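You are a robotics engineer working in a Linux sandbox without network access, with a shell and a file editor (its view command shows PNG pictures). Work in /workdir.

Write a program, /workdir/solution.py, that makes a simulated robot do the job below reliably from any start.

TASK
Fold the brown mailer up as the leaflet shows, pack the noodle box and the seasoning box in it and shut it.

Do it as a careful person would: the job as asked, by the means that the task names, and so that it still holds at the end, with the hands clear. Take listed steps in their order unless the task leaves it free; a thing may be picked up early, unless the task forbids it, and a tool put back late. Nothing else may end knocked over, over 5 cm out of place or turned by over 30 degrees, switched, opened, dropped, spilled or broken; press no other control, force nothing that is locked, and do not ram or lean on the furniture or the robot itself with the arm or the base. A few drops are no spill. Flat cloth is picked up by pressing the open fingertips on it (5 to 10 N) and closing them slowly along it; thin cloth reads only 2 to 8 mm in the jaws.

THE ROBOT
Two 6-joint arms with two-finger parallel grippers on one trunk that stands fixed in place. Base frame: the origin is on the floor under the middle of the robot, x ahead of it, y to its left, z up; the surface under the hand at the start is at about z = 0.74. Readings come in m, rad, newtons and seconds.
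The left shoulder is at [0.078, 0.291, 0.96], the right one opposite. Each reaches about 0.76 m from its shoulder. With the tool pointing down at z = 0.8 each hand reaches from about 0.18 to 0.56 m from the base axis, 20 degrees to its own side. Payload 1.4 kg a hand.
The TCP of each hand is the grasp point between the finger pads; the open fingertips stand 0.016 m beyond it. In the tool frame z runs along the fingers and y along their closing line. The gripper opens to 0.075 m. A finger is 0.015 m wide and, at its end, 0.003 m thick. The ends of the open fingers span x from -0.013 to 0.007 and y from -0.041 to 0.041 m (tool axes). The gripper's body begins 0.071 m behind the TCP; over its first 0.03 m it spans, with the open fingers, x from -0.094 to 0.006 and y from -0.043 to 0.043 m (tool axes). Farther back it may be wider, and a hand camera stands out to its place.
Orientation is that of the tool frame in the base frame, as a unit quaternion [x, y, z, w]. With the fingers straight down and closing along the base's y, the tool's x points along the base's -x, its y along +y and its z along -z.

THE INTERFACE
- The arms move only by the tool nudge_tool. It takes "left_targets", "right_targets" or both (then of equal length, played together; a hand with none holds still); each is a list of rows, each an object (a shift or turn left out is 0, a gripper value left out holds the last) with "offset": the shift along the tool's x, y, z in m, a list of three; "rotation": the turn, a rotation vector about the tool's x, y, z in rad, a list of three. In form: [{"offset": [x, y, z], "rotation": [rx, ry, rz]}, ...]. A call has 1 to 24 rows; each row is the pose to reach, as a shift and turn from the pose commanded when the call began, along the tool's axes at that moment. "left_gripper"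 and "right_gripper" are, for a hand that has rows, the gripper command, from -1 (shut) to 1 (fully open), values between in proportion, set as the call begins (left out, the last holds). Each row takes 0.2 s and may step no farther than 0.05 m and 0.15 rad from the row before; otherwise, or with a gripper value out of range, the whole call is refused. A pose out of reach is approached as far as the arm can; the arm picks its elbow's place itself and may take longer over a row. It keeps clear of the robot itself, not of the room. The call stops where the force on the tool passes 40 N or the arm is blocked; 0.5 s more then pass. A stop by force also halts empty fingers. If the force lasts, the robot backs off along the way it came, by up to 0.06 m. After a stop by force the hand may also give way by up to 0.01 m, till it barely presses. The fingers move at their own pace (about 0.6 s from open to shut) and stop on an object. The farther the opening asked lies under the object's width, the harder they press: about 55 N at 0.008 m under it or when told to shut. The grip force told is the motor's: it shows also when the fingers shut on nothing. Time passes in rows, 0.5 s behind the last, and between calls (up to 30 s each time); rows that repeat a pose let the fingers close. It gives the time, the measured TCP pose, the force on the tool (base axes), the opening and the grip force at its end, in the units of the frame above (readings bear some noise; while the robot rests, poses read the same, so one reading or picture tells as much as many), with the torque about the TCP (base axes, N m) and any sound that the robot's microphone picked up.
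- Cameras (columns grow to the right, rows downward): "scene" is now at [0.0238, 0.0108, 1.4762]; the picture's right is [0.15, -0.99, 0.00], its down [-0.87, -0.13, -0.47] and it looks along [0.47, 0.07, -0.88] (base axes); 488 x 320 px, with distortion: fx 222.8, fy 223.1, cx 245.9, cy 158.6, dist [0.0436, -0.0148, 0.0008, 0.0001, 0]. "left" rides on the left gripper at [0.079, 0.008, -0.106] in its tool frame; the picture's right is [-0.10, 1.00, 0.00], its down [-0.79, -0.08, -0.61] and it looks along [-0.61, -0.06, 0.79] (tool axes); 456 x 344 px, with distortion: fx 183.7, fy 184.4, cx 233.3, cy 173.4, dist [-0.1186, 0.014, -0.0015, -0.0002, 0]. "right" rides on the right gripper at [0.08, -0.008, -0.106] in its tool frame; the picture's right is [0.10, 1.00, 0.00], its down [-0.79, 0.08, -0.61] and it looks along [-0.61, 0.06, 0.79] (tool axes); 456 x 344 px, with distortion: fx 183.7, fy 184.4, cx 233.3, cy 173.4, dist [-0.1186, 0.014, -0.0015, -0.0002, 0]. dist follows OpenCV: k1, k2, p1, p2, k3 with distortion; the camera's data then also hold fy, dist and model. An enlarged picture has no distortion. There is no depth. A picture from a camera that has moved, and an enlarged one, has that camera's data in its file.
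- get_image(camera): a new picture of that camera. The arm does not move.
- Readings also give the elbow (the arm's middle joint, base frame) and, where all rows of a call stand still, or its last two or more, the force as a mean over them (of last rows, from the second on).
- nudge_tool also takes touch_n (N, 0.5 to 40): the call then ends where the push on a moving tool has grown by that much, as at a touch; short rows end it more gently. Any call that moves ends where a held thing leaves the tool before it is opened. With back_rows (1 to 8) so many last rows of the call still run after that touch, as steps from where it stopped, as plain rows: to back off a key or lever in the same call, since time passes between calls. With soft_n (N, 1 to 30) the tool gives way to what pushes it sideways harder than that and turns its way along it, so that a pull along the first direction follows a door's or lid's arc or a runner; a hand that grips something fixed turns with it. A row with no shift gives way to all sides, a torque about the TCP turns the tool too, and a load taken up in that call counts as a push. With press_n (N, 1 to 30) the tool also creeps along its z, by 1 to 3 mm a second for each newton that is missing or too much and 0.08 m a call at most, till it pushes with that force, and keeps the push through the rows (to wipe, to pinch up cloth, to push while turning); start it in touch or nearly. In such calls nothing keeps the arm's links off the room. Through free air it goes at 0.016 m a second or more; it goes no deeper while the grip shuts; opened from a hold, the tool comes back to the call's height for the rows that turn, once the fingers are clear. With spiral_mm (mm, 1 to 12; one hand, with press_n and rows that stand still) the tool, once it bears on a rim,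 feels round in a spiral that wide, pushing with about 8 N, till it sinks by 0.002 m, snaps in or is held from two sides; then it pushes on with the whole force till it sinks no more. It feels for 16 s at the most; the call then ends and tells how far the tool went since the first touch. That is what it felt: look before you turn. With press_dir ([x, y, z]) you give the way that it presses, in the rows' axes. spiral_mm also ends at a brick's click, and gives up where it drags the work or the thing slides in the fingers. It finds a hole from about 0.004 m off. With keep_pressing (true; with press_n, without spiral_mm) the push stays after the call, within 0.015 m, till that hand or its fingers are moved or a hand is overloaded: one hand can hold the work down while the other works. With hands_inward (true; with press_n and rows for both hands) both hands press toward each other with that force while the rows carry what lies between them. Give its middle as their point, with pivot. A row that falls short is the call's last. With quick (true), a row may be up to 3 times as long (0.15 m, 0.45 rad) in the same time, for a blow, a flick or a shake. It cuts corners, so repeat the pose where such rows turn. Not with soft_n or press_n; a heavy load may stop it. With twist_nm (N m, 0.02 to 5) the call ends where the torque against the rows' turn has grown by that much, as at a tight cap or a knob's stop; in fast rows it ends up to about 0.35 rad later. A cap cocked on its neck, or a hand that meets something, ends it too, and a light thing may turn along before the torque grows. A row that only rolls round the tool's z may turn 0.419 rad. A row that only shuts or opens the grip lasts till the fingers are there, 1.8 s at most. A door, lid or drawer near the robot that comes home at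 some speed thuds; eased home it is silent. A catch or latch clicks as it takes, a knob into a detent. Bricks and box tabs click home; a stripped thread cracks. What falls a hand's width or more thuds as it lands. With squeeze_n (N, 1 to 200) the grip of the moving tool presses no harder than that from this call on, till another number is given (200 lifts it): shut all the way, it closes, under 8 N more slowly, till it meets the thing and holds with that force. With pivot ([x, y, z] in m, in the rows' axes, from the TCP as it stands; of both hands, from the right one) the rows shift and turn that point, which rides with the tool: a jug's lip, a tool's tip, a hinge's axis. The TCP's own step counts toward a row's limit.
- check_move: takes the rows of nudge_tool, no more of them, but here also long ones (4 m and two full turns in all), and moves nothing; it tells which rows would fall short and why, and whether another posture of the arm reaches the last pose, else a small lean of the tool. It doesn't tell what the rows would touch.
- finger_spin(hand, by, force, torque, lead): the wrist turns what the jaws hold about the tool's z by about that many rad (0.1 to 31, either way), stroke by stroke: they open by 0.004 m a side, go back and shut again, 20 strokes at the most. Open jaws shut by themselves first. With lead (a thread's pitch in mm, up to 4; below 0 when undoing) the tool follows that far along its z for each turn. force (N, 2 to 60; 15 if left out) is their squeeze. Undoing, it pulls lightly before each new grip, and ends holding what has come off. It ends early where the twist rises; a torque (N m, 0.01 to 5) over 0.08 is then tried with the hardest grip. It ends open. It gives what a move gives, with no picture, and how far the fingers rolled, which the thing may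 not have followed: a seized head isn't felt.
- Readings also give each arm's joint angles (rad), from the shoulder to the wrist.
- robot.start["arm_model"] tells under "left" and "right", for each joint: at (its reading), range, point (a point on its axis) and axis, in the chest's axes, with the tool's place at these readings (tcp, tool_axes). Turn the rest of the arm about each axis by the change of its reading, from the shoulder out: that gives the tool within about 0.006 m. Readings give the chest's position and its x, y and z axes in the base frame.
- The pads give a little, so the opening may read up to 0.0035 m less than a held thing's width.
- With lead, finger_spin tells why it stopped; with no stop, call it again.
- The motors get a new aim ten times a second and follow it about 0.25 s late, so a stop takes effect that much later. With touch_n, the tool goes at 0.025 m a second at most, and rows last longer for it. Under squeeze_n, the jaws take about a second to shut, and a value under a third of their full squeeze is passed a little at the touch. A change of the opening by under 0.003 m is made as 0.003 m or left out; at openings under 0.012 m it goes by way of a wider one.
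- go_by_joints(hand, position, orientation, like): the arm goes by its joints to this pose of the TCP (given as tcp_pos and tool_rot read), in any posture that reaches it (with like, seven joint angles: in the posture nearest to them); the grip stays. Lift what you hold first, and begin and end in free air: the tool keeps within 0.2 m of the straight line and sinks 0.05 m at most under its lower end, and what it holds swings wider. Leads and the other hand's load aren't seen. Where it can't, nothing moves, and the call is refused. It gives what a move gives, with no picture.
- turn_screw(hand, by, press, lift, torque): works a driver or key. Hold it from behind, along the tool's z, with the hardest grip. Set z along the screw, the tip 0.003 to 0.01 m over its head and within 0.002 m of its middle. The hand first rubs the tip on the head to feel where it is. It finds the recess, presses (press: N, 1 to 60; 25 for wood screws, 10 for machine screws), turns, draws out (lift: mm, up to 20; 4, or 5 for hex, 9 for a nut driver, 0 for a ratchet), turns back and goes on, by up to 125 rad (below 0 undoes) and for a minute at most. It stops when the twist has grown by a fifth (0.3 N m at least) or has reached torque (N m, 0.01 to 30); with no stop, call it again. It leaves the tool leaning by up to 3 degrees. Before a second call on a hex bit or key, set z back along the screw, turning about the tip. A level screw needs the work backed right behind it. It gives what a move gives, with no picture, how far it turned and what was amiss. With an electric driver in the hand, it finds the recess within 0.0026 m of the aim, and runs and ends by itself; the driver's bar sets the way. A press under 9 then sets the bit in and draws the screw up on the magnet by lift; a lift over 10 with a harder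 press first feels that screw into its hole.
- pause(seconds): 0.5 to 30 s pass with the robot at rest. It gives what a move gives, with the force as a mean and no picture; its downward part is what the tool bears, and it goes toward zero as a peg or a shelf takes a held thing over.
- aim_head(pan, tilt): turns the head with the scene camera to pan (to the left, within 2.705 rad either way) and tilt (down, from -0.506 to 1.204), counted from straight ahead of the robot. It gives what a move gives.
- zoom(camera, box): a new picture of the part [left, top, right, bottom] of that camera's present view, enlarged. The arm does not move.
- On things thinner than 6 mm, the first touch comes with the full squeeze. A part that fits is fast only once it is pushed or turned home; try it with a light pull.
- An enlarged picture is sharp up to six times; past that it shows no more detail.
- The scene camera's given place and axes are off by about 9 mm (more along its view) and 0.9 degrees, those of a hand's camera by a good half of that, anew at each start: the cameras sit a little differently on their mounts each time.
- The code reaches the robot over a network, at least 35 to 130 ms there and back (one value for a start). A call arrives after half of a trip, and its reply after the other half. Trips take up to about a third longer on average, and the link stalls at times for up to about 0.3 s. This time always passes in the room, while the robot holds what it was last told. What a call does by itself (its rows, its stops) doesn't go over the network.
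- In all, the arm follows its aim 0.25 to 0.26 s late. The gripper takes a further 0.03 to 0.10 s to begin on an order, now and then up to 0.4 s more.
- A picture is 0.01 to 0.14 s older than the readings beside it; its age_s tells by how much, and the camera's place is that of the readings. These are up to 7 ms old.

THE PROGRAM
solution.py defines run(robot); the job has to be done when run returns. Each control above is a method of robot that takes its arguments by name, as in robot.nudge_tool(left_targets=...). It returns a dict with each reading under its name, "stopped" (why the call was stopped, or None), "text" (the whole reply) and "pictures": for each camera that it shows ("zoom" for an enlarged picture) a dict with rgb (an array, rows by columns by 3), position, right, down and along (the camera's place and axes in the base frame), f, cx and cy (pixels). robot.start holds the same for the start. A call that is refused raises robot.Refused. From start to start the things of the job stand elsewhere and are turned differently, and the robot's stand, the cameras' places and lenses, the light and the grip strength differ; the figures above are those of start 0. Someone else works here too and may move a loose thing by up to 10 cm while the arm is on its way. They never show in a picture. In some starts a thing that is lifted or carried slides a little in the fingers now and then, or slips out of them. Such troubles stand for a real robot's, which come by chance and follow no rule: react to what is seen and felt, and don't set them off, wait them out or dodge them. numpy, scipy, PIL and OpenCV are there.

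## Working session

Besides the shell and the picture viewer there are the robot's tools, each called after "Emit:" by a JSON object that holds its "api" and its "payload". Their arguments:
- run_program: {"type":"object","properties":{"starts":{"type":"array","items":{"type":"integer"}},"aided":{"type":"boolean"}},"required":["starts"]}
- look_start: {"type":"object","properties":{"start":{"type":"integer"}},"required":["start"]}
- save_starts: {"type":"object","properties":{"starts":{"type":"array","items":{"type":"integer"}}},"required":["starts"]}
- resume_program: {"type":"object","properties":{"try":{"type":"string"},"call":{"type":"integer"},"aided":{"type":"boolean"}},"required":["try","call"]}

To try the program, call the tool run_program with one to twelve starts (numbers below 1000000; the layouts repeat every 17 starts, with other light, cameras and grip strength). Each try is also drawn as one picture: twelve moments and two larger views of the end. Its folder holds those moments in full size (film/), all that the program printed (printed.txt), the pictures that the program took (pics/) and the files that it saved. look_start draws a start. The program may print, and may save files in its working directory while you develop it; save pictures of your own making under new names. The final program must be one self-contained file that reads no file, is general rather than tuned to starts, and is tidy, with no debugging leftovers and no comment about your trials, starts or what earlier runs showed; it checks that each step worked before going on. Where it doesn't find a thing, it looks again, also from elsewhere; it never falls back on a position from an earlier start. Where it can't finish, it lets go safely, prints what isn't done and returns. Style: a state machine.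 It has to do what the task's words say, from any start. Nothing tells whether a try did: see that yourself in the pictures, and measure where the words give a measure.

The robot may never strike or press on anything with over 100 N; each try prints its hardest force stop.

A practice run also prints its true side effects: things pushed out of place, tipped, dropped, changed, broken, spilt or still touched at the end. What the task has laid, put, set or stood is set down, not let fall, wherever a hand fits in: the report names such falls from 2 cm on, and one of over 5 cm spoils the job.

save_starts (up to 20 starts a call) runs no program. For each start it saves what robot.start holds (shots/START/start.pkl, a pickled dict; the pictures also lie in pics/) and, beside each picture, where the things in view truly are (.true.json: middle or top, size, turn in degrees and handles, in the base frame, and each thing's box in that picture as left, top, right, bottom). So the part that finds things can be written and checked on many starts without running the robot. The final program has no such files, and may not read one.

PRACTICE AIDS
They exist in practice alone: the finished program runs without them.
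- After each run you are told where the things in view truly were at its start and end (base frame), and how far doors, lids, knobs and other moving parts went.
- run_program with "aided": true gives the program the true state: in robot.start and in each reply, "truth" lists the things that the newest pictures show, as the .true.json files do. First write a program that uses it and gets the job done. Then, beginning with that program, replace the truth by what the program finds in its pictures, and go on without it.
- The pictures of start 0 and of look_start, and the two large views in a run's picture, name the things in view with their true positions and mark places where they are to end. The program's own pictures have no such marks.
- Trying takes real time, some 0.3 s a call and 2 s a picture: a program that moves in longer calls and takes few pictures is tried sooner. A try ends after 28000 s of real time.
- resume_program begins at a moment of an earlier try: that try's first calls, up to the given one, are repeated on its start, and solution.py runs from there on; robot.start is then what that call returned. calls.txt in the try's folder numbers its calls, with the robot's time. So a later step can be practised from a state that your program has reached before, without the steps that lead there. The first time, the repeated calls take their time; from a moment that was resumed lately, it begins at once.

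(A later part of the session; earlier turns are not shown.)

View /tmp/m079b.png

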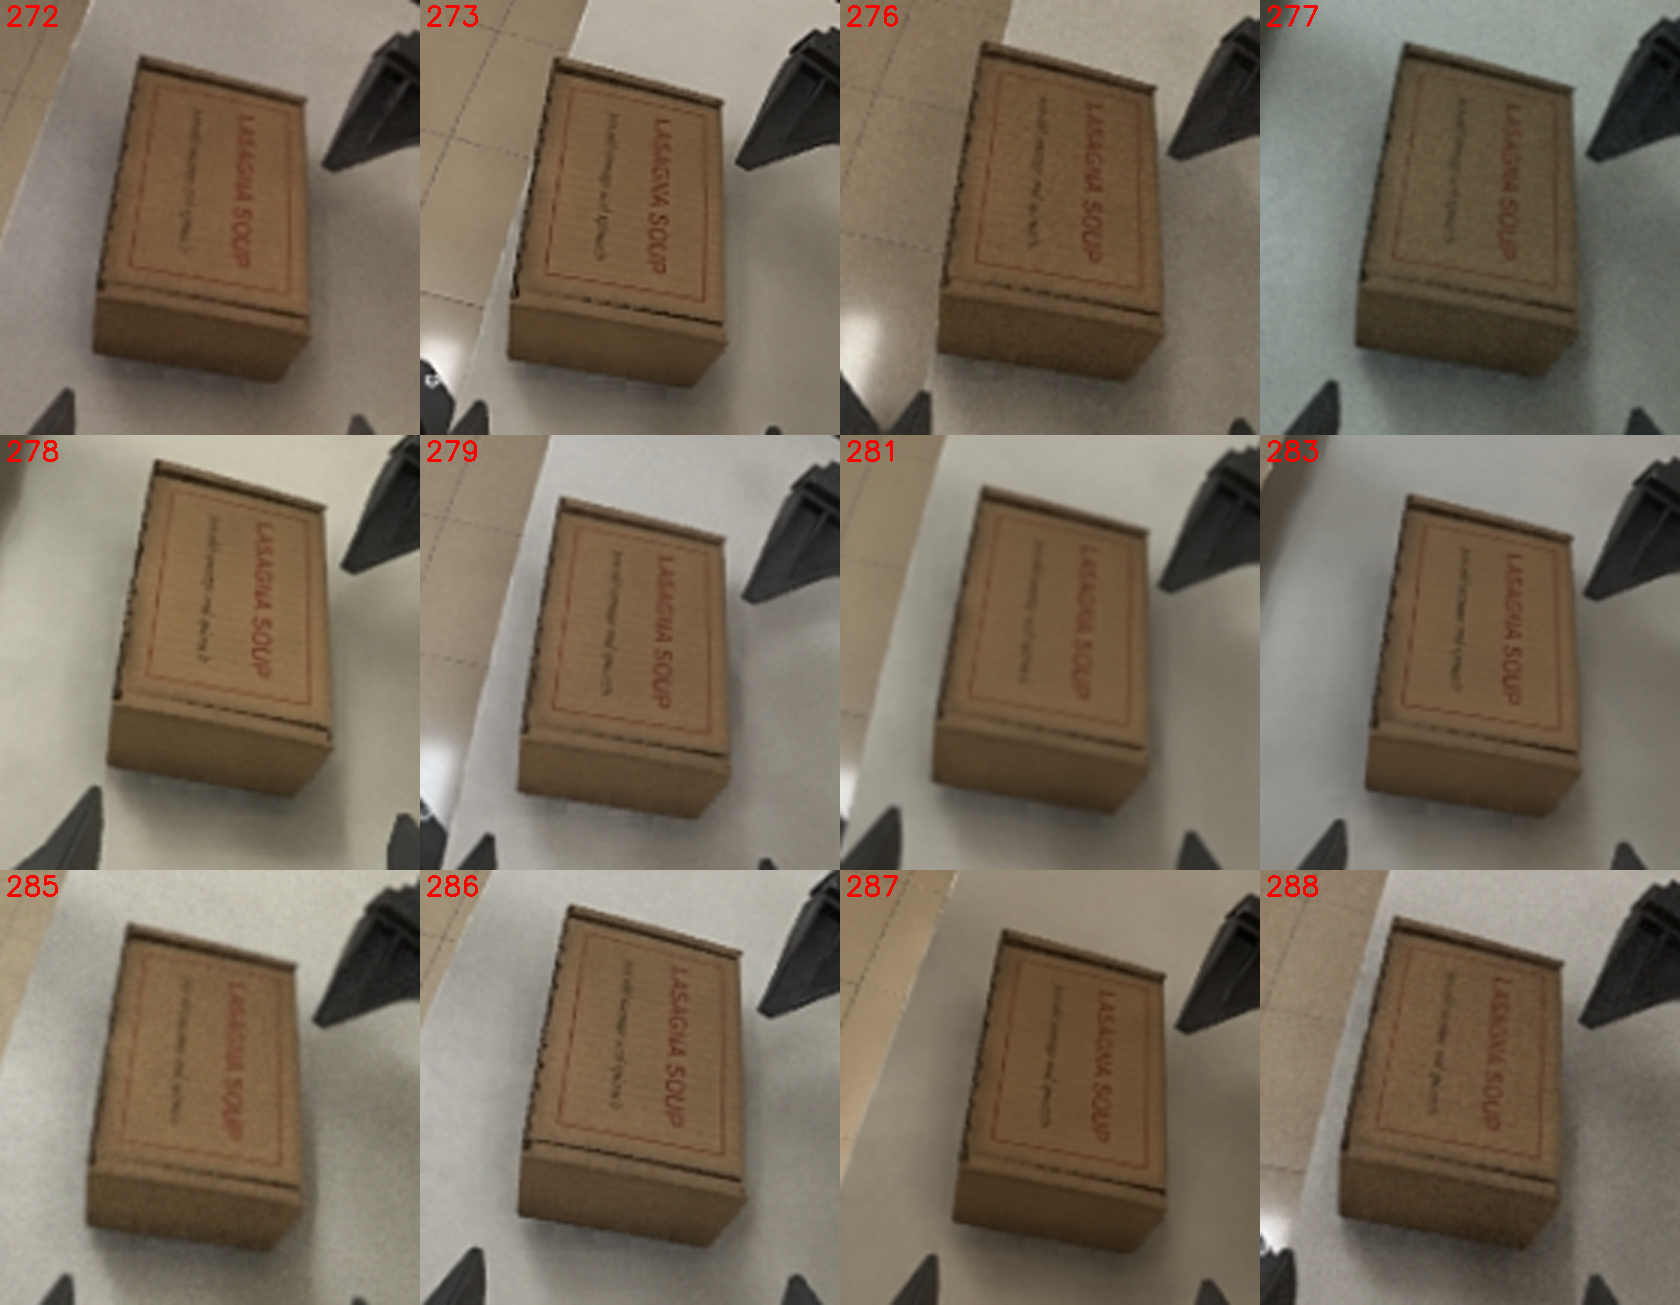

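View /workdir/runs/079_start283/film.png

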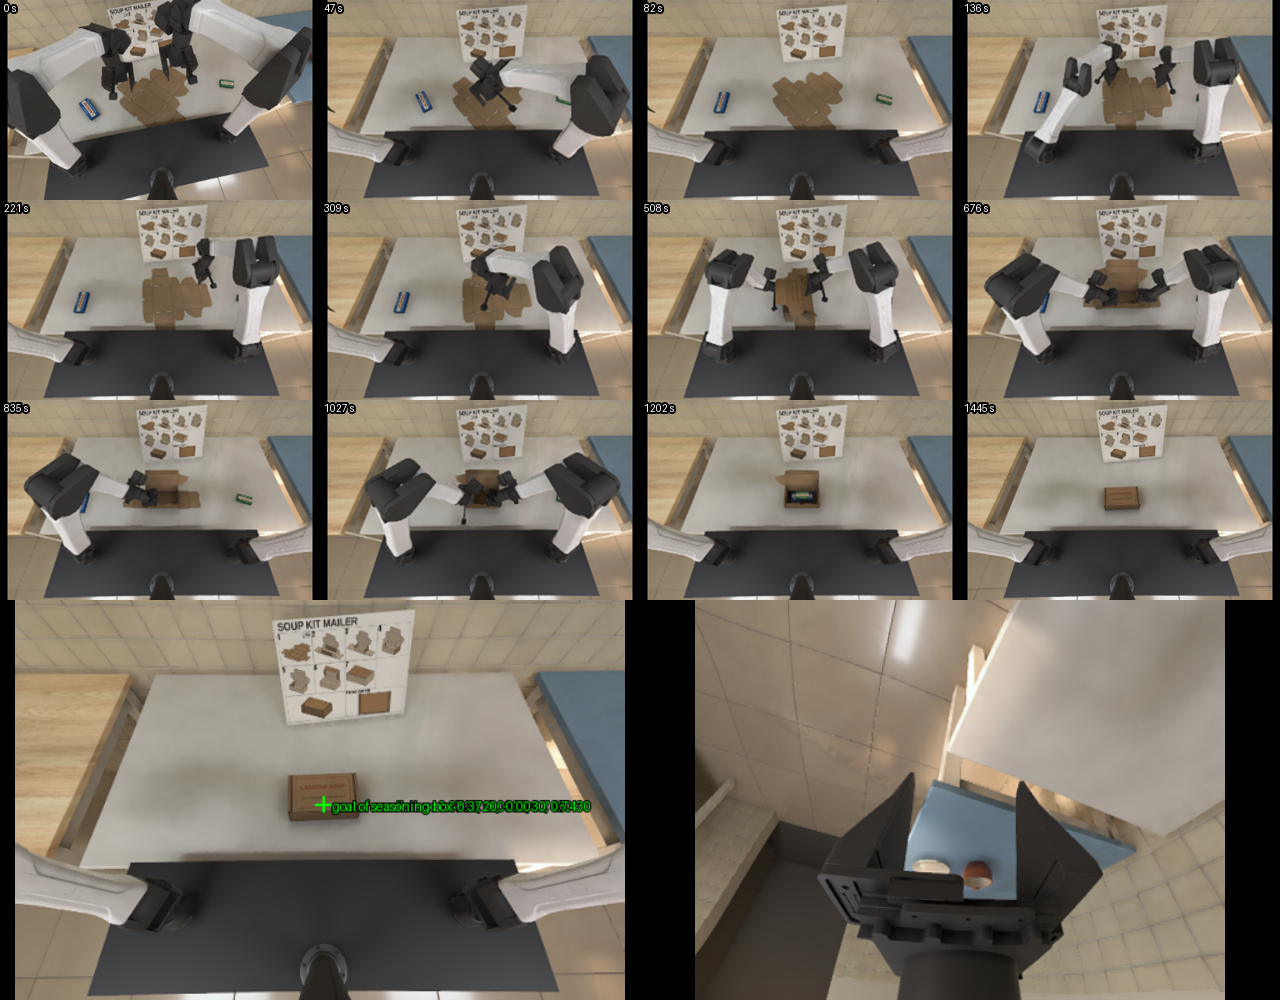

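```bash
cd /workdir; head -30 solution.py; grep -n "#" solution.py | cut -c1-150; tail -90 solution.py
```

```text
"""Folds a roll-end mailer, packs the noodle box and the seasoning box in it and shuts it.

Lengths are in mm, hinge angles in degrees, poses 4 x 4 matrices. A hand's pose is that of the
point between the ends of its fingers. The mailer's frame lies on the table under the middle of
its base, with x along the base, y toward the lid and z up.
"""
import re

import cv2
import numpy as np
from scipy.ndimage import map_coordinates
from scipy.optimize import least_squares
from scipy.spatial import ConvexHull
from scipy.spatial.transform import Rotation


# ---------------------------------------------------------------- geometry

EX, EY, EZ = np.eye(3)
TABLE = 740.0


def vec(*values):
    return np.array(values, float)


def unit(v):
    v = np.asarray(v, float)
    return v / np.linalg.norm(v, axis=-1, keepdims=True)

17:# ---------------------------------------------------------------- geometry
121:# ---------------------------------------------------------------- arms
378:# ---------------------------------------------------------------- the mailer
511:# ---------------------------------------------------------------- the robot's shape
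666:# ---------------------------------------------------------------- pictures
826:# ---------------------------------------------------------------- calibration
887:# ---------------------------------------------------------------- finding things
1009:# ---------------------------------------------------------------- looking and getting about
1256:# ---------------------------------------------------------------- moving things about
1457:# ---------------------------------------------------------------- folding
1600:# ---------------------------------------------------------------- the leaflet's steps
1932:# ---------------------------------------------------------------- packing and shutting
2167:# ---------------------------------------------------------------- the state machine
        if lid < 78:
            raise Trouble("the lid does not stay shut")


# ---------------------------------------------------------------- the state machine

class Job(Packer):

    def find_things(self):
        self.move({arm: [shift(z=max(1, 930 - arm.pose[2, 3])) @ arm.pose] for arm in self.arms})
        self.park()
        self.search_mailer(Mailer(np.eye(4)), range(0, 360, 5))
        self.survey()
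        for name in BOX_SIZES:
            self.look_at_box(name)

    def back_out(self, arm):
        """Frees a hand from whatever it touches; a box that it still holds goes back to where it was taken."""
        if arm.load and arm.width > 15:
            self.carry(arm, shift(z=15) @ arm.taken_at)
            return self.set_down(arm, arm.taken_at)
        arm.load = []
        if arm.pose[2, 3] > TABLE + 280 or abs(arm.aimed - PARKED).max() < 0.05:
            return
        self.sweep(arm, [arm.joints])
        if arm.width > 1.5:
            self.grip({arm: arm.width + 22})
        for upward in (0.2, 1.0, 5.0):
            T = pose(60 * unit(upward * EZ - arm.pose[:3, 2])) @ arm.pose
            if self.can_reach(arm, [T], arm.width, Room([], self.far_limit)):
                return self.move({arm: [T]}, step=12)

    def recover(self, guesses):
        """Lets go, the holding hand last, and looks at the mailer before and after the arms are parked."""
        self.locked -= {hinge for group in guesses for hinge in group[0]}
        steps = [lambda arm=arm: self.back_out(arm) for arm in sorted(self.arms, key=lambda arm: arm is self.holder)]
        if self.mailer:
            steps += [lambda: self.look_at_mailer(*guesses), self.park, lambda: self.look_at_mailer(*guesses)]
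        for step in steps:
            try:
                step()
            except (Trouble, self.robot.Refused) as trouble:
                print("While letting go:", trouble)


class State:
    """A step of the job, the state that follows it, and how the creases may stand if it breaks off."""

    def __init__(self, step, following, *guesses):
        self.step, self.following, self.guesses = step, following, guesses


STATES = {
    "find the things": State(Job.find_things, "calibrate the cameras"),
    "calibrate the cameras": State(lambda job: job.learn_errors(6), "make room"),
    "make room": State(Job.make_room, "slide the blank"),
    "slide the blank": State(Job.slide_blank, "calibrate the arms"),
    "calibrate the arms": State(lambda job: job.learn_errors(9), "lift the edges"),
    "lift the edges": State(Job.lift_edges, "fold the back wall",
                            crease_guesses("flap", 40), crease_guesses("front", 40)),
    "fold the back wall": State(Job.fold_back, "fold the front wall", crease_guesses("back")),
    "fold the front wall": State(Job.fold_front, "fold the right ears", crease_guesses("front")),
    "fold the right ears": State(lambda job: job.fold_ears(1), "fold the left ears", *ear_guesses(1)),
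    "fold the left ears": State(lambda job: job.fold_ears(-1), "fold the right side", *ear_guesses(-1)),
    "fold the right side": State(lambda job: job.fold_side(1), "fold the left side", BACK_GUESSES, side_guesses(1)),
    "fold the left side": State(lambda job: job.fold_side(-1), "pack the noodle box", side_guesses(-1)),
    "pack the noodle box": State(lambda job: job.pack("noodle box"), "pack the seasoning box"),
    "pack the seasoning box": State(lambda job: job.pack("seasoning box"), "fold the right wing"),
    "fold the right wing": State(lambda job: job.fold_wing(1), "fold the left wing", crease_guesses(("wing", 1))),
    "fold the left wing": State(lambda job: job.fold_wing(-1), "shut the lid", crease_guesses(("wing", -1))),
    "shut the lid": State(Job.shut, None),
}
MOST_FAILURES = 4


def run(robot):
    job, name = Job(robot), "find the things"
    while name:
        state = STATES[name]
        try:
            state.step(job)
            name, job.failures = state.following, 0
        except (Trouble, robot.Refused) as trouble:
            print("Trouble in '%s': %s" % (name, trouble))
            job.failures += 1
            job.recover(state.guesses)
            if job.failures >= MOST_FAILURES:
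                print("Not done:", ", ".join(list(STATES)[list(STATES).index(name):]))
                return
    print("The mailer is folded, packed and shut.")
```

Emit:
{"api": "run_program", "payload": {"starts": [17002,17003,17008,17010,17012,340002,340003,340008,340010,340012,510004,510009]}}

```text
start 17002: the program ran to its end; ended at 1398 s after 674 calls; force stops 0; side effects: none; picture: runs/080_start17002/film.png
truly, at the start (base frame, m): brown mailer middle [0.455, 0.065, 0.741], turned -50.0 degrees; noodle box middle [0.437, 0.374, 0.751], turned -117.0 degrees; brown mailer inside top [0.458, 0.067, 0.743], turned -50.0 degrees; seasoning box middle [0.37, -0.158, 0.749], turned 110.0 degrees; brown mailer left inner wall middle [0.328, 0.218, 0.741], turned to 0.0 degrees (shut 90.0, open 0.0); brown mailer left wall top middle [0.35, 0.192, 0.741], turned to 0.0 degrees (shut 90.0, open 0.0); brown mailer left back ear middle [0.446, 0.215, 0.741], turned to 0.0 degrees (shut 90.0, open 0.0); brown mailer right front ear middle [0.464, -0.086, 0.741], turned to -0.0 degrees (shut 90.0, open 0.0); brown mailer left outer wall middle [0.372, 0.165, 0.741], turned to -0.0 degrees (shut 90.0, open 0.0)
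truly, at the end (base frame, m): brown mailer middle [0.375, -0.001, 0.741], turned -87.0 degrees; noodle box middle [0.387, -0.003, 0.754], turned 92.0 degrees; brown mailer inside top [0.379, -0.001, 0.743], turned -87.0 degrees; seasoning box middle [0.387, -0.003, 0.774], turned -87.0 degrees
truly, parts that move: brown mailer left inner wall turns from 90 (shut) to 0 (open) degrees: 0 at the start, -0.1 to 108.8 on the way, 91.3 at the end; brown mailer left wall top turns from 90 (shut) to 0 (open) degrees: 0 at the start, -0.1 to 99.4 on the way, 88.1 at the end; brown mailer left back ear turns from 90 (shut) to 0 (open) degrees: 0 at the start, -29.5 to 152.1 on the way, 89.5 at the end; brown mailer right front ear turns from 90 (shut) to 0 (open) degrees: -0 at the start, -29.2 to 159.2 on the way, 89.5 at the end; brown mailer left outer wall turns from 90 (shut) to 0 (open) degrees: -0 at the start, -0 to 90.5 on the way, 89.6 at the end; brown mailer left lid wing turns from 90 (shut) to 0 (open) degrees: 0 at the start, 0 to 156.9 on the way, 93.5 at the end; brown mailer lid turns from 90 (shut) to 0 (open) degrees: -0 at the start, -1.7 to 91.1 on the way, 91.1 at the end; brown mailer back wall turns from 90 (shut) to 0 (open) degrees: -0 at the start, -0.2 to 147.4 on the way, 91.2 at the end
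The mailer is folded, packed and shut.

start 17003: the program ran to its end; ended at 1332 s after 660 calls; force stops 0; side effects: none; picture: runs/080_start17003/film.png
truly, at the start (base frame, m): brown mailer middle [0.329, -0.082, 0.741], turned -34.0 degrees; noodle box middle [0.351, 0.305, 0.751], turned -41.0 degrees; brown mailer inside top [0.332, -0.079, 0.743], turned -34.0 degrees; seasoning box middle [0.267, -0.331, 0.749], turned -11.0 degrees; brown mailer left back ear middle [0.279, 0.06, 0.741], turned to 0.0 degrees (shut 90.0, open 0.0); brown mailer right front ear middle [0.38, -0.224, 0.741], turned to -0.0 degrees (shut 90.0, open 0.0); brown mailer left outer wall middle [0.222, -0.009, 0.741], turned to -0.0 degrees (shut 90.0, open 0.0); brown mailer front wall middle [0.279, -0.157, 0.741], turned to 0.0 degrees (shut 90.0, open 0.0); brown mailer left wall top middle [0.193, 0.01, 0.741], turned to -0.0 degrees (shut 90.0, open 0.0); brown mailer right outer wall middle [0.437, -0.155, 0.741], turned to -0.0 degrees (shut 90.0, open 0.0); brown mailer left lid wing middle [0.339, 0.129, 0.741], turned to 0.0 degrees (shut 90.0, open 0.0); brown mailer left inner wall middle [0.165, 0.03, 0.741], turned to -0.0 degrees (shut 90.0, open 0.0); brown mailer right wall top middle [0.466, -0.175, 0.741], turned to 0.0 degrees (shut 90.0, open 0.0); brown mailer back wall middle [0.38, -0.007, 0.741], turned to -0.0 degrees (shut 90.0, open 0.0); brown mailer right inner wall middle [0.494, -0.194, 0.741], turned to 0.0 degrees (shut 90.0, open 0.0); brown mailer lid middle [0.43, 0.066, 0.741], turned to -0.0 degrees (shut 90.0, open 0.0)
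truly, at the end (base frame, m): brown mailer middle [0.373, 0.007, 0.741], turned -90.0 degrees; noodle box middle [0.384, 0.008, 0.754], turned -91.0 degrees; brown mailer inside top [0.377, 0.007, 0.743], turned -90.0 degrees; seasoning box middle [0.38, 0.008, 0.774], turned 89.0 degrees
truly, parts that move: brown mailer left back ear turns from 90 (shut) to 0 (open) degrees: 0 at the start, -37.8 to 153.2 on the way, 89.5 at the end; brown mailer right front ear turns from 90 (shut) to 0 (open) degrees: -0 at the start, -44.5 to 160.2 on the way, 89.5 at the end; brown mailer left outer wall turns from 90 (shut) to 0 (open) degrees: -0 at the start, -0 to 90.5 on the way, 89.6 at the end; brown mailer front wall turns from 90 (shut) to 0 (open) degrees: 0 at the start, 0 to 150.9 on the way, 89.1 at the end; brown mailer left wall top turns from 90 (shut) to 0 (open) degrees: -0 at the start, -0.1 to 99.3 on the way, 88.1 at the end; brown mailer right outer wall turns from 90 (shut) to 0 (open) degrees: -0 at the start, -0 to 90.5 on the way, 89.6 at the end; brown mailer left lid wing turns from 90 (shut) to 0 (open) degrees: 0 at the start, -0.1 to 156.6 on the way, 93.4 at the end; brown mailer left inner wall turns from 90 (shut) to 0 (open) degrees: -0 at the start, -0.1 to 109.9 on the way, 91.2 at the end
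The mailer is folded, packed and shut.

start 17008: the program ran to its end; ended at 1342 s after 658 calls; force stops 0; side effects: none; picture: runs/080_start17008/film.png
truly, at the start (base frame, m): brown mailer middle [0.464, -0.025, 0.741], turned 179.0 degrees; noodle box middle [0.548, 0.339, 0.751], turned -83.0 degrees; brown mailer inside top [0.464, -0.029, 0.743], turned 179.0 degrees; seasoning box middle [0.694, -0.353, 0.749], turned 65.0 degrees; brown mailer tuck flap middle [0.458, -0.29, 0.741], turned to -0.0 degrees (shut 90.0, open 0.0); brown mailer right lid wing middle [0.35, -0.203, 0.741], turned to 0.0 degrees (shut 90.0, open 0.0); brown mailer lid middle [0.46, -0.204, 0.741], turned to -0.0 degrees (shut 90.0, open 0.0)
truly, at the end (base frame, m): brown mailer middle [0.374, -0.004, 0.741], turned -85.0 degrees; noodle box middle [0.386, -0.004, 0.754], turned -86.0 degrees; brown mailer inside top [0.378, -0.004, 0.743], turned -85.0 degrees; seasoning box middle [0.383, -0.006, 0.774], turned 94.0 degrees
truly, parts that move: brown mailer tuck flap turns from 90 (shut) to 0 (open) degrees: -0 at the start, -0 to 116.4 on the way, 88.5 at the end; brown mailer right lid wing turns from 90 (shut) to 0 (open) degrees: 0 at the start, 0 to 157 on the way, 93.7 at the end; brown mailer lid turns from 90 (shut) to 0 (open) degrees: -0 at the start, -2.4 to 91.1 on the way, 91.1 at the end; brown mailer front wall turns from 90 (shut) to 0 (open) degrees: 0 at the start, 0 to 148.4 on the way, 89.2 at the end; brown mailer right front ear turns from 90 (shut) to 0 (open) degrees: -0 at the start, -34.4 to 160.1 on the way, 89.5 at the end; brown mailer right outer wall turns from 90 (shut) to 0 (open) degrees: -0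 at the start, -0 to 90.5 on the way, 89.6 at the end; brown mailer right wall top turns from 90 (shut) to 0 (open) degrees: -0 at the start, -0.1 to 99.2 on the way, 87.8 at the end; brown mailer left front ear turns from 90 (shut) to 0 (open) degrees: -0 at the start, -34.4 to 157.3 on the way, 89.5 at the end
The mailer is folded, packed and shut.

start 17010: the program ran to its end; ended at 1376 s after 671 calls; force stops 0; side effects: none; picture: runs/080_start17010/film.png
truly, at the start (base frame, m): brown mailer middle [0.329, 0.057, 0.741], turned -79.0 degrees; noodle box middle [0.385, 0.446, 0.751], turned 109.0 degrees; brown mailer inside top [0.333, 0.058, 0.743], turned -79.0 degrees; seasoning box middle [0.288, -0.23, 0.749], turned 1.0 degrees; brown mailer right front ear middle [0.266, -0.079, 0.741], turned to -0.0 degrees (shut 90.0, open 0.0); brown mailer front wall middle [0.241, 0.039, 0.741], turned to 0.0 degrees (shut 90.0, open 0.0); brown mailer right outer wall middle [0.355, -0.07, 0.741], turned to -0.0 degrees (shut 90.0, open 0.0); brown mailer right wall top middle [0.362, -0.104, 0.741], turned to 0.0 degrees (shut 90.0, open 0.0); brown mailer right inner wall middle [0.369, -0.138, 0.741], turned to 0.0 degrees (shut 90.0, open 0.0); brown mailer right back ear middle [0.441, -0.044, 0.741], turned to 0.0 degrees (shut 90.0, open 0.0); brown mailer back wall middle [0.418, 0.075, 0.741], turned to -0.0 degrees (shut 90.0, open 0.0); brown mailer left front ear middle [0.218, 0.158, 0.741], turned to -0.0 degrees (shut 90.0, open 0.0); brown mailer left outer wall middle [0.303, 0.184, 0.741], turned to -0.0 degrees (shut 90.0, open 0.0); brown mailer left wall top middle [0.296, 0.219, 0.741], turned to 0.0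 degrees (shut 90.0, open 0.0); brown mailer left back ear middle [0.392, 0.194, 0.741], turned to 0.0 degrees (shut 90.0, open 0.0); brown mailer right lid wing middle [0.528, -0.015, 0.741], turned to 0.0 degrees (shut 90.0, open 0.0)
truly, at the end (base frame, m): brown mailer middle [0.367, 0.001, 0.741], turned -90.0 degrees; noodle box middle [0.377, 0.0, 0.754], turned 89.0 degrees; brown mailer inside top [0.371, 0.001, 0.743], turned -90.0 degrees; seasoning box middle [0.376, -0.001, 0.774], turned 90.0 degrees
truly, parts that move: brown mailer right front ear turns from 90 (shut) to 0 (open) degrees: -0 at the start, -44.5 to 161.6 on the way, 89.5 at the end; brown mailer front wall turns from 90 (shut) to 0 (open) degrees: 0 at the start, 0 to 150.9 on the way, 89.2 at the end; brown mailer right outer wall turns from 90 (shut) to 0 (open) degrees: -0 at the start, -0 to 90.7 on the way, 89.6 at the end; brown mailer right wall top turns from 90 (shut) to 0 (open) degrees: 0 at the start, 0 to 99.3 on the way, 88.2 at the end; brown mailer right inner wall turns from 90 (shut) to 0 (open) degrees: 0 at the start, -0.1 to 110.7 on the way, 91.1 at the end; brown mailer right back ear turns from 90 (shut) to 0 (open) degrees: 0 at the start, -39 to 154.5 on the way, 89.5 at the end; brown mailer back wall turns from 90 (shut) to 0 (open) degrees: -0 at the start, -0.1 to 149.5 on the way, 91.2 at the end; brown mailer left front ear turns from 90 (shut) to 0 (open) degrees: -0 at the start, -44.5 to 160.4 on the way, 89.5 at the end
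The mailer is folded, packed and shut.

start 17012: the program ran to its end; ended at 1415 s after 713 calls; force stops 0; side effects: none; picture: runs/080_start17012/film.png
truly, at the start (base frame, m): brown mailer middle [0.476, 0.233, 0.741], turned -131.0 degrees; noodle box middle [0.433, 0.597, 0.751], turned 112.0 degrees; brown mailer inside top [0.479, 0.23, 0.743], turned -131.0 degrees; seasoning box middle [0.683, -0.126, 0.749], turned -28.0 degrees; brown mailer left front ear middle [0.489, 0.382, 0.741], turned to -0.0 degrees (shut 90.0, open 0.0); brown mailer front wall middle [0.408, 0.292, 0.741], turned to 0.0 degrees (shut 90.0, open 0.0)
truly, at the end (base frame, m): brown mailer middle [0.387, -0.001, 0.741], turned -86.0 degrees; noodle box middle [0.4, -0.002, 0.754], turned 93.0 degrees; brown mailer inside top [0.391, -0.001, 0.743], turned -86.0 degrees; seasoning box middle [0.394, -0.006, 0.774], turned 94.0 degrees
truly, parts that move: brown mailer left front ear turns from 90 (shut) to 0 (open) degrees: -0 at the start, -21.8 to 159.7 on the way, 89.5 at the end; brown mailer front wall turns from 90 (shut) to 0 (open) degrees: 0 at the start, 0 to 144.1 on the way, 89.2 at the end; brown mailer left outer wall turns from 90 (shut) to 0 (open) degrees: -0 at the start, -0 to 90.5 on the way, 89.6 at the end; brown mailer left wall top turns from 90 (shut) to 0 (open) degrees: 0 at the start, 0 to 99.5 on the way, 87.5 at the end; brown mailer left inner wall turns from 90 (shut) to 0 (open) degrees: 0 at the start, 0 to 110.7 on the way, 91.8 at the end; brown mailer left back ear turns from 90 (shut) to 0 (open) degrees: 0 at the start, -32.6 to 152.6 on the way, 89.5 at the end; brown mailer back wall turns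 from 90 (shut) to 0 (open) degrees: -0 at the start, -0.1 to 148 on the way, 91.2 at the end; brown mailer right front ear turns from 90 (shut) to 0 (open) degrees: -0 at the start, -21.8 to 161 on the way, 89.5 at the end
Trouble in 'pack the noodle box': a move was cut short: stopped in row 8 (left hand): the held thing left the tool; the commanded pose is now the measured one
The mailer is folded, packed and shut.

start 340002: the program ran to its end; ended at 1392 s after 684 calls; force stops 0; side effects: none; picture: runs/080_start340002/film.png
truly, at the start (base frame, m): brown mailer middle [0.455, 0.065, 0.741], turned -50.0 degrees; noodle box middle [0.437, 0.374, 0.751], turned -117.0 degrees; brown mailer inside top [0.458, 0.067, 0.743], turned -50.0 degrees; seasoning box middle [0.37, -0.158, 0.749], turned 110.0 degrees; brown mailer left inner wall middle [0.328, 0.218, 0.741], turned to 0.0 degrees (shut 90.0, open 0.0); brown mailer left wall top middle [0.35, 0.192, 0.741], turned to 0.0 degrees (shut 90.0, open 0.0); brown mailer left front ear middle [0.309, 0.101, 0.741], turned to -0.0 degrees (shut 90.0, open 0.0); brown mailer left outer wall middle [0.372, 0.165, 0.741], turned to -0.0 degrees (shut 90.0, open 0.0); brown mailer left back ear middle [0.446, 0.215, 0.741], turned to 0.0 degrees (shut 90.0, open 0.0); brown mailer front wall middle [0.386, 0.007, 0.741], turned to 0.0 degrees (shut 90.0, open 0.0); brown mailer back wall middle [0.525, 0.122, 0.741], turned to -0.0 degrees (shut 90.0, open 0.0); brown mailer left lid wing middle [0.523, 0.265, 0.741], turned to 0.0 degrees (shut 90.0, open 0.0); brown mailer lid middle [0.593, 0.179, 0.741], turned to -0.0 degrees (shut 90.0, open 0.0); brown mailer right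 front ear middle [0.464, -0.086, 0.741], turned to -0.0 degrees (shut 90.0, open 0.0); brown mailer right outer wall middle [0.538, -0.035, 0.741], turned to -0.0 degrees (shut 90.0, open 0.0); brown mailer right back ear middle [0.601, 0.028, 0.741], turned to 0.0 degrees (shut 90.0, open 0.0)
truly, at the end (base frame, m): brown mailer middle [0.378, 0.003, 0.741], turned -87.0 degrees; noodle box middle [0.39, 0.005, 0.754], turned 93.0 degrees; brown mailer inside top [0.382, 0.003, 0.743], turned -87.0 degrees; seasoning box middle [0.389, 0.006, 0.774], turned -87.0 degrees
truly, parts that move: brown mailer left inner wall turns from 90 (shut) to 0 (open) degrees: 0 at the start, -0.1 to 109.7 on the way, 91.4 at the end; brown mailer left wall top turns from 90 (shut) to 0 (open) degrees: 0 at the start, -0.1 to 99.3 on the way, 88 at the end; brown mailer left front ear turns from 90 (shut) to 0 (open) degrees: -0 at the start, -53.1 to 158.7 on the way, 89.5 at the end; brown mailer left outer wall turns from 90 (shut) to 0 (open) degrees: -0 at the start, -0 to 90.5 on the way, 89.6 at the end; brown mailer left back ear turns from 90 (shut) to 0 (open) degrees: 0 at the start, -31.8 to 153.1 on the way, 89.5 at the end; brown mailer front wall turns from 90 (shut) to 0 (open) degrees: 0 at the start, 0 to 153.3 on the way, 89.2 at the end; brown mailer back wall turns from 90 (shut) to 0 (open) degrees: -0 at the start, -0.2 to 147.9 on the way, 91.2 at the end; brown mailer left lid wing turns from 90 (shut) to 0 (open) degrees: 0 at the start, 0 to 154.7 on the way, 92.3 at the end
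The mailer is folded, packed and shut.

start 340003: the program ran to its end; ended at 1354 s after 667 calls; force stops 0; side effects: none; picture: runs/080_start340003/film.png
truly, at the start (base frame, m): brown mailer middle [0.329, -0.082, 0.741], turned -34.0 degrees; noodle box middle [0.351, 0.305, 0.751], turned -41.0 degrees; brown mailer inside top [0.332, -0.079, 0.743], turned -34.0 degrees; seasoning box middle [0.267, -0.331, 0.749], turned -11.0 degrees; brown mailer left lid wing middle [0.339, 0.129, 0.741], turned to 0.0 degrees (shut 90.0, open 0.0); brown mailer left back ear middle [0.279, 0.06, 0.741], turned to 0.0 degrees (shut 90.0, open 0.0); brown mailer lid middle [0.43, 0.066, 0.741], turned to -0.0 degrees (shut 90.0, open 0.0); brown mailer back wall middle [0.38, -0.007, 0.741], turned to -0.0 degrees (shut 90.0, open 0.0); brown mailer left outer wall middle [0.222, -0.009, 0.741], turned to -0.0 degrees (shut 90.0, open 0.0); brown mailer left wall top middle [0.193, 0.01, 0.741], turned to -0.0 degrees (shut 90.0, open 0.0); brown mailer tuck flap middle [0.478, 0.137, 0.741], turned to -0.0 degrees (shut 90.0, open 0.0); brown mailer left inner wall middle [0.165, 0.03, 0.741], turned to -0.0 degrees (shut 90.0, open 0.0); brown mailer right front ear middle [0.38, -0.224, 0.741], turned to -0.0 degrees (shut 90.0, open 0.0); brown mailer front wall middle [0.279, -0.157, 0.741], turned to 0.0 degrees (shut 90.0, open 0.0); brown mailer right lid wing middle [0.522, 0.005, 0.741], turned to 0.0 degrees (shut 90.0, open 0.0); brown mailer right outer wall middle [0.437, -0.155, 0.741], turned to -0.0 degrees (shut 90.0, open 0.0)
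truly, at the end (base frame, m): brown mailer middle [0.376, 0.008, 0.741], turned -86.0 degrees; noodle box middle [0.386, 0.008, 0.754], turned -86.0 degrees; brown mailer inside top [0.38, 0.008, 0.743], turned -86.0 degrees; seasoning box middle [0.384, 0.008, 0.774], turned 94.0 degrees
truly, parts that move: brown mailer left lid wing turns from 90 (shut) to 0 (open) degrees: 0 at the start, -0.1 to 156.6 on the way, 93.5 at the end; brown mailer left back ear turns from 90 (shut) to 0 (open) degrees: 0 at the start, -32.4 to 153.8 on the way, 89.5 at the end; brown mailer lid turns from 90 (shut) to 0 (open) degrees: -0 at the start, -1.2 to 91.2 on the way, 91.2 at the end; brown mailer back wall turns from 90 (shut) to 0 (open) degrees: -0 at the start, -0.1 to 148 on the way, 91.1 at the end; brown mailer left outer wall turns from 90 (shut) to 0 (open) degrees: -0 at the start, -0 to 90.9 on the way, 89.6 at the end; brown mailer left wall top turns from 90 (shut) to 0 (open) degrees: -0 at the start, -0.1 to 99.3 on the way, 87.6 at the end; brown mailer tuck flap turns from 90 (shut) to 0 (open) degrees: -0 at the start, -0 to 118.9 on the way, 88.4 at the end; brown mailer left inner wall turns from 90 (shut) to 0 (open) degrees: -0 at the start, -0 to 110.2 on the way, 91.8 at the end
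The mailer is folded, packed and shut.

start 340008: the program ran to its end; ended at 1311 s after 650 calls; force stops 0; side effects: none; picture: runs/080_start340008/film.png
truly, at the start (base frame, m): brown mailer middle [0.464, -0.025, 0.741], turned 179.0 degrees; noodle box middle [0.548, 0.339, 0.751], turned -83.0 degrees; brown mailer inside top [0.464, -0.029, 0.743], turned 179.0 degrees; seasoning box middle [0.694, -0.353, 0.749], turned 65.0 degrees; brown mailer tuck flap middle [0.458, -0.29, 0.741], turned to -0.0 degrees (shut 90.0, open 0.0); brown mailer right lid wing middle [0.35, -0.203, 0.741], turned to 0.0 degrees (shut 90.0, open 0.0); brown mailer lid middle [0.46, -0.204, 0.741], turned to -0.0 degrees (shut 90.0, open 0.0)
truly, at the end (base frame, m): brown mailer middle [0.369, 0.004, 0.741], turned -87.0 degrees; noodle box middle [0.38, 0.003, 0.754], turned -86.0 degrees; brown mailer inside top [0.373, 0.004, 0.743], turned -87.0 degrees; seasoning box middle [0.377, 0.002, 0.774], turned -87.0 degrees
truly, parts that move: brown mailer tuck flap turns from 90 (shut) to 0 (open) degrees: -0 at the start, -0 to 117 on the way, 88.5 at the end; brown mailer right lid wing turns from 90 (shut) to 0 (open) degrees: 0 at the start, 0 to 156.3 on the way, 93.2 at the end; brown mailer lid turns from 90 (shut) to 0 (open) degrees: -0 at the start, -1.5 to 91.1 on the way, 91.1 at the end; brown mailer right front ear turns from 90 (shut) to 0 (open) degrees: -0 at the start, -27.9 to 159.9 on the way, 89.5 at the end; brown mailer front wall turns from 90 (shut) to 0 (open) degrees: 0 at the start, 0 to 147 on the way, 89.2 at the end; brown mailer right outer wall turns from 90 (shut) to 0 (open) degrees: -0 at the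 start, -0 to 90.5 on the way, 89.6 at the end; brown mailer right wall top turns from 90 (shut) to 0 (open) degrees: -0 at the start, -0.1 to 99.3 on the way, 88.4 at the end; brown mailer right inner wall turns from 90 (shut) to 0 (open) degrees: -0 at the start, -0 to 110.4 on the way, 90.9 at the end
The mailer is folded, packed and shut.

start 340010: the program ran to its end; ended at 1341 s after 660 calls; force stops 0; side effects: none; picture: runs/080_start340010/film.png
truly, at the start (base frame, m): brown mailer middle [0.329, 0.057, 0.741], turned -79.0 degrees; noodle box middle [0.385, 0.446, 0.751], turned 109.0 degrees; brown mailer inside top [0.333, 0.058, 0.743], turned -79.0 degrees; seasoning box middle [0.288, -0.23, 0.749], turned 1.0 degrees; brown mailer right front ear middle [0.266, -0.079, 0.741], turned to -0.0 degrees (shut 90.0, open 0.0); brown mailer front wall middle [0.241, 0.039, 0.741], turned to 0.0 degrees (shut 90.0, open 0.0); brown mailer right outer wall middle [0.355, -0.07, 0.741], turned to -0.0 degrees (shut 90.0, open 0.0); brown mailer right wall top middle [0.362, -0.104, 0.741], turned to 0.0 degrees (shut 90.0, open 0.0); brown mailer right inner wall middle [0.369, -0.138, 0.741], turned to 0.0 degrees (shut 90.0, open 0.0); brown mailer left outer wall middle [0.303, 0.184, 0.741], turned to -0.0 degrees (shut 90.0, open 0.0); brown mailer left wall top middle [0.296, 0.219, 0.741], turned to 0.0 degrees (shut 90.0, open 0.0); brown mailer left front ear middle [0.218, 0.158, 0.741], turned to -0.0 degrees (shut 90.0, open 0.0); brown mailer left inner wall middle [0.289, 0.252, 0.741], turned to 0.0 degrees (shut 90.0, open 0.0); brown mailer right back ear middle [0.441, -0.044, 0.741], turned to 0.0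 degrees (shut 90.0, open 0.0); brown mailer left back ear middle [0.392, 0.194, 0.741], turned to 0.0 degrees (shut 90.0, open 0.0); brown mailer back wall middle [0.418, 0.075, 0.741], turned to -0.0 degrees (shut 90.0, open 0.0)
truly, at the end (base frame, m): brown mailer middle [0.371, 0.0, 0.741], turned -88.0 degrees; noodle box middle [0.381, 0.002, 0.754], turned 92.0 degrees; brown mailer inside top [0.375, 0.0, 0.743], turned -88.0 degrees; seasoning box middle [0.377, 0.0, 0.774], turned 92.0 degrees
truly, parts that move: brown mailer right front ear turns from 90 (shut) to 0 (open) degrees: -0 at the start, -49.5 to 161.2 on the way, 89.5 at the end; brown mailer front wall turns from 90 (shut) to 0 (open) degrees: 0 at the start, 0 to 152.3 on the way, 89.2 at the end; brown mailer right outer wall turns from 90 (shut) to 0 (open) degrees: -0 at the start, -0 to 90.5 on the way, 89.6 at the end; brown mailer right wall top turns from 90 (shut) to 0 (open) degrees: 0 at the start, 0 to 99.2 on the way, 88.2 at the end; brown mailer right inner wall turns from 90 (shut) to 0 (open) degrees: 0 at the start, 0 to 107.3 on the way, 91.1 at the end; brown mailer left outer wall turns from 90 (shut) to 0 (open) degrees: -0 at the start, -0 to 90.5 on the way, 89.6 at the end; brown mailer left wall top turns from 90 (shut) to 0 (open) degrees: 0 at the start, -0.1 to 99.5 on the way, 89.3 at the end; brown mailer left front ear turns from 90 (shut) to 0 (open) degrees: -0 at the start, -49.5 to 159.1 on the way, 89.5 at the end
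The mailer is folded, packed and shut.

start 340012: the program ran to its end; ended at 1457 s after 721 calls; force stops 0; side effects: none; picture: runs/080_start340012/film.png
truly, at the start (base frame, m): brown mailer middle [0.476, 0.233, 0.741], turned -131.0 degrees; noodle box middle [0.433, 0.597, 0.751], turned 112.0 degrees; brown mailer inside top [0.479, 0.23, 0.743], turned -131.0 degrees; seasoning box middle [0.683, -0.126, 0.749], turned -28.0 degrees; brown mailer right inner wall middle [0.344, 0.083, 0.741], turned to 0.0 degrees (shut 90.0, open 0.0); brown mailer right wall top middle [0.367, 0.109, 0.741], turned to -0.0 degrees (shut 90.0, open 0.0); brown mailer right outer wall middle [0.39, 0.135, 0.741], turned to -0.0 degrees (shut 90.0, open 0.0); brown mailer right front ear middle [0.329, 0.2, 0.741], turned to -0.0 degrees (shut 90.0, open 0.0); brown mailer front wall middle [0.408, 0.292, 0.741], turned to 0.0 degrees (shut 90.0, open 0.0); brown mailer right back ear middle [0.462, 0.083, 0.741], turned to 0.0 degrees (shut 90.0, open 0.0); brown mailer left front ear middle [0.489, 0.382, 0.741], turned to -0.0 degrees (shut 90.0, open 0.0); brown mailer right lid wing middle [0.538, 0.031, 0.741], turned to 0.0 degrees (shut 90.0, open 0.0); brown mailer back wall middle [0.544, 0.173, 0.741], turned to -0.0 degrees (shut 90.0, open 0.0); brown mailer left outer wall middle [0.561, 0.33, 0.741], turned to -0.0 degrees (shut 90.0, open 0.0); brown mailer left wall top middle [0.584, 0.356, 0.741], turned to 0.0 degrees (shut 90.0, open 0.0); brown mailer lid middle [0.61, 0.114, 0.741], turned to -0.0 degrees (shut 90.0, open 0.0)
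truly, at the end (base frame, m): brown mailer middle [0.393, 0.006, 0.741], turned -86.0 degrees; noodle box middle [0.403, 0.005, 0.754], turned 93.0 degrees; brown mailer inside top [0.397, 0.006, 0.743], turned -86.0 degrees; seasoning box middle [0.401, 0.003, 0.774], turned 93.0 degrees
truly, parts that move: brown mailer right inner wall turns from 90 (shut) to 0 (open) degrees: 0 at the start, 0 to 109.6 on the way, 91.4 at the end; brown mailer right wall top turns from 90 (shut) to 0 (open) degrees: -0 at the start, -0.1 to 99.1 on the way, 87.9 at the end; brown mailer right outer wall turns from 90 (shut) to 0 (open) degrees: -0 at the start, -0.5 to 90.5 on the way, 89.6 at the end; brown mailer right front ear turns from 90 (shut) to 0 (open) degrees: -0 at the start, -23.1 to 158 on the way, 89.5 at the end; brown mailer front wall turns from 90 (shut) to 0 (open) degrees: 0 at the start, 0 to 144.4 on the way, 89.2 at the end; brown mailer right back ear turns from 90 (shut) to 0 (open) degrees: 0 at the start, -31.2 to 156 on the way, 89.5 at the end; brown mailer left front ear turns from 90 (shut) to 0 (open) degrees: -0 at the start, -23.1 to 159.4 on the way, 89.5 at the end; brown mailer right lid wing turns from 90 (shut) to 0 (open) degrees: 0 at the start, 0 to 154.4 on the way, 92.1 at the end
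The mailer is folded, packed and shut.

start 510004: the program ran to its end; ended at 1375 s after 690 calls; force stops 0; side effects: none; picture: runs/080_start510004/film.png
truly, at the start (base frame, m): brown mailer middle [0.534, 0.195, 0.741], turned 151.0 degrees; noodle box middle [0.497, 0.489, 0.751], turned -53.0 degrees; brown mailer inside top [0.532, 0.192, 0.743], turned 151.0 degrees; seasoning box middle [0.611, -0.274, 0.749], turned -111.0 degrees; brown mailer right lid wing middle [0.35, 0.091, 0.741], turned to 0.0 degrees (shut 90.0, open 0.0); brown mailer tuck flap middle [0.406, -0.037, 0.741], turned to -0.0 degrees (shut 90.0, open 0.0); brown mailer right inner wall middle [0.359, 0.291, 0.741], turned to -0.0 degrees (shut 90.0, open 0.0); brown mailer right wall top middle [0.389, 0.275, 0.741], turned to -0.0 degrees (shut 90.0, open 0.0); brown mailer right outer wall middle [0.42, 0.258, 0.741], turned to -0.0 degrees (shut 90.0, open 0.0); brown mailer right back ear middle [0.384, 0.176, 0.741], turned to 0.0 degrees (shut 90.0, open 0.0); brown mailer lid middle [0.447, 0.038, 0.741], turned to -0.0 degrees (shut 90.0, open 0.0); brown mailer right front ear middle [0.47, 0.332, 0.741], turned to -0.0 degrees (shut 90.0, open 0.0); brown mailer back wall middle [0.49, 0.116, 0.741], turned to -0.0 degrees (shut 90.0, open 0.0); brown mailer left lid wing middle [0.543, -0.016, 0.741], turned to 0.0 degrees (shut 90.0, open 0.0); brown mailer front wall middle [0.577, 0.274, 0.741], turned to 0.0 degrees (shut 90.0, open 0.0); brown mailer left back ear middle [0.597, 0.059, 0.741], turned to 0.0 degrees (shut 90.0, open 0.0)
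truly, at the end (base frame, m): brown mailer middle [0.39, -0.003, 0.741], turned -87.0 degrees; noodle box middle [0.4, -0.001, 0.754], turned -86.0 degrees; brown mailer inside top [0.394, -0.003, 0.743], turned -87.0 degrees; seasoning box middle [0.391, -0.003, 0.774], turned -86.0 degrees
truly, parts that move: brown mailer right lid wing turns from 90 (shut) to 0 (open) degrees: 0 at the start, 0 to 158.1 on the way, 94.3 at the end; brown mailer tuck flap turns from 90 (shut) to 0 (open) degrees: -0 at the start, -0 to 122.1 on the way, 88.4 at the end; brown mailer right inner wall turns from 90 (shut) to 0 (open) degrees: -0 at the start, -0 to 110.7 on the way, 90.8 at the end; brown mailer right wall top turns from 90 (shut) to 0 (open) degrees: -0 at the start, -0.1 to 99.3 on the way, 88.5 at the end; brown mailer right outer wall turns from 90 (shut) to 0 (open) degrees: -0 at the start, -0.3 to 90.5 on the way, 89.6 at the end; brown mailer right back ear turns from 90 (shut) to 0 (open) degrees: 0 at the start, -33.1 to 152.8 on the way, 89.5 at the end; brown mailer lid turns from 90 (shut) to 0 (open) degrees: -0 at the start, -1.1 to 91.2 on the way, 91.2 at the end; brown mailer right front ear turns from 90 (shut) to 0 (open) degrees: -0 at the start, -27.9 to 161.6 on the way, 89.5 at the end
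The mailer is folded, packed and shut.

start 510009: the program ran to its end; ended at 1384 s after 669 calls; force stops 0; side effects: none; picture: runs/080_start510009/film.png
truly, at the start (base frame, m): brown mailer middle [0.46, 0.088, 0.741], turned -150.0 degrees; noodle box middle [0.475, 0.331, 0.751], turned -151.0 degrees; brown mailer inside top [0.462, 0.084, 0.743], turned -150.0 degrees; seasoning box middle [0.428, -0.321, 0.749], turned -12.0 degrees; brown mailer right back ear middle [0.399, -0.05, 0.741], turned to 0.0 degrees (shut 90.0, open 0.0); brown mailer right inner wall middle [0.287, -0.012, 0.741], turned to -0.0 degrees (shut 90.0, open 0.0); brown mailer right wall top middle [0.317, 0.006, 0.741], turned to -0.0 degrees (shut 90.0, open 0.0); brown mailer right lid wing middle [0.454, -0.123, 0.741], turned to 0.0 degrees (shut 90.0, open 0.0); brown mailer right outer wall middle [0.347, 0.023, 0.741], turned to -0.0 degrees (shut 90.0, open 0.0); brown mailer right front ear middle [0.31, 0.105, 0.741], turned to -0.0 degrees (shut 90.0, open 0.0); brown mailer back wall middle [0.505, 0.009, 0.741], turned to -0.0 degrees (shut 90.0, open 0.0); brown mailer lid middle [0.549, -0.068, 0.741], turned to -0.0 degrees (shut 90.0, open 0.0); brown mailer tuck flap middle [0.592, -0.142, 0.741], turned to -0.0 degrees (shut 90.0, open 0.0); brown mailer front wall middle [0.415, 0.166, 0.741], turned to 0.0 degrees (shut 90.0, open 0.0); brown mailer left lid wing middle [0.645, -0.013, 0.741], turned to 0.0 degrees (shut 90.0, open 0.0); brown mailer left back ear middle [0.609, 0.071, 0.741], turned to 0.0 degrees (shut 90.0, open 0.0)
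truly, at the end (base frame, m): brown mailer middle [0.382, -0.003, 0.741], turned -85.0 degrees; noodle box middle [0.392, -0.003, 0.754], turned 95.0 degrees; brown mailer inside top [0.385, -0.003, 0.743], turned -85.0 degrees; seasoning box middle [0.39, -0.004, 0.774], turned 95.0 degrees
truly, parts that move: brown mailer right back ear turns from 90 (shut) to 0 (open) degrees: 0 at the start, -37.1 to 155.9 on the way, 89.5 at the end; brown mailer right inner wall turns from 90 (shut) to 0 (open) degrees: -0 at the start, -0 to 102.3 on the way, 89.7 at the end; brown mailer right wall top turns from 90 (shut) to 0 (open) degrees: -0 at the start, -0.1 to 99.4 on the way, 89.6 at the end; brown mailer right lid wing turns from 90 (shut) to 0 (open) degrees: 0 at the start, 0 to 155.2 on the way, 92.1 at the end; brown mailer right outer wall turns from 90 (shut) to 0 (open) degrees: -0 at the start, -0 to 90.5 on the way, 89.6 at the end; brown mailer right front ear turns from 90 (shut) to 0 (open) degrees: -0 at the start, -44 to 160.4 on the way, 89.5 at the end; brown mailer back wall turns from 90 (shut) to 0 (open) degrees: -0 at the start, -0.1 to 149.1 on the way, 91.2 at the end; brown mailer lid turns from 90 (shut) to 0 (open) degrees: -0 at the start, -1.5 to 91.1 on the way, 91.1 at the end
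The mailer is folded, packed and shut.
```

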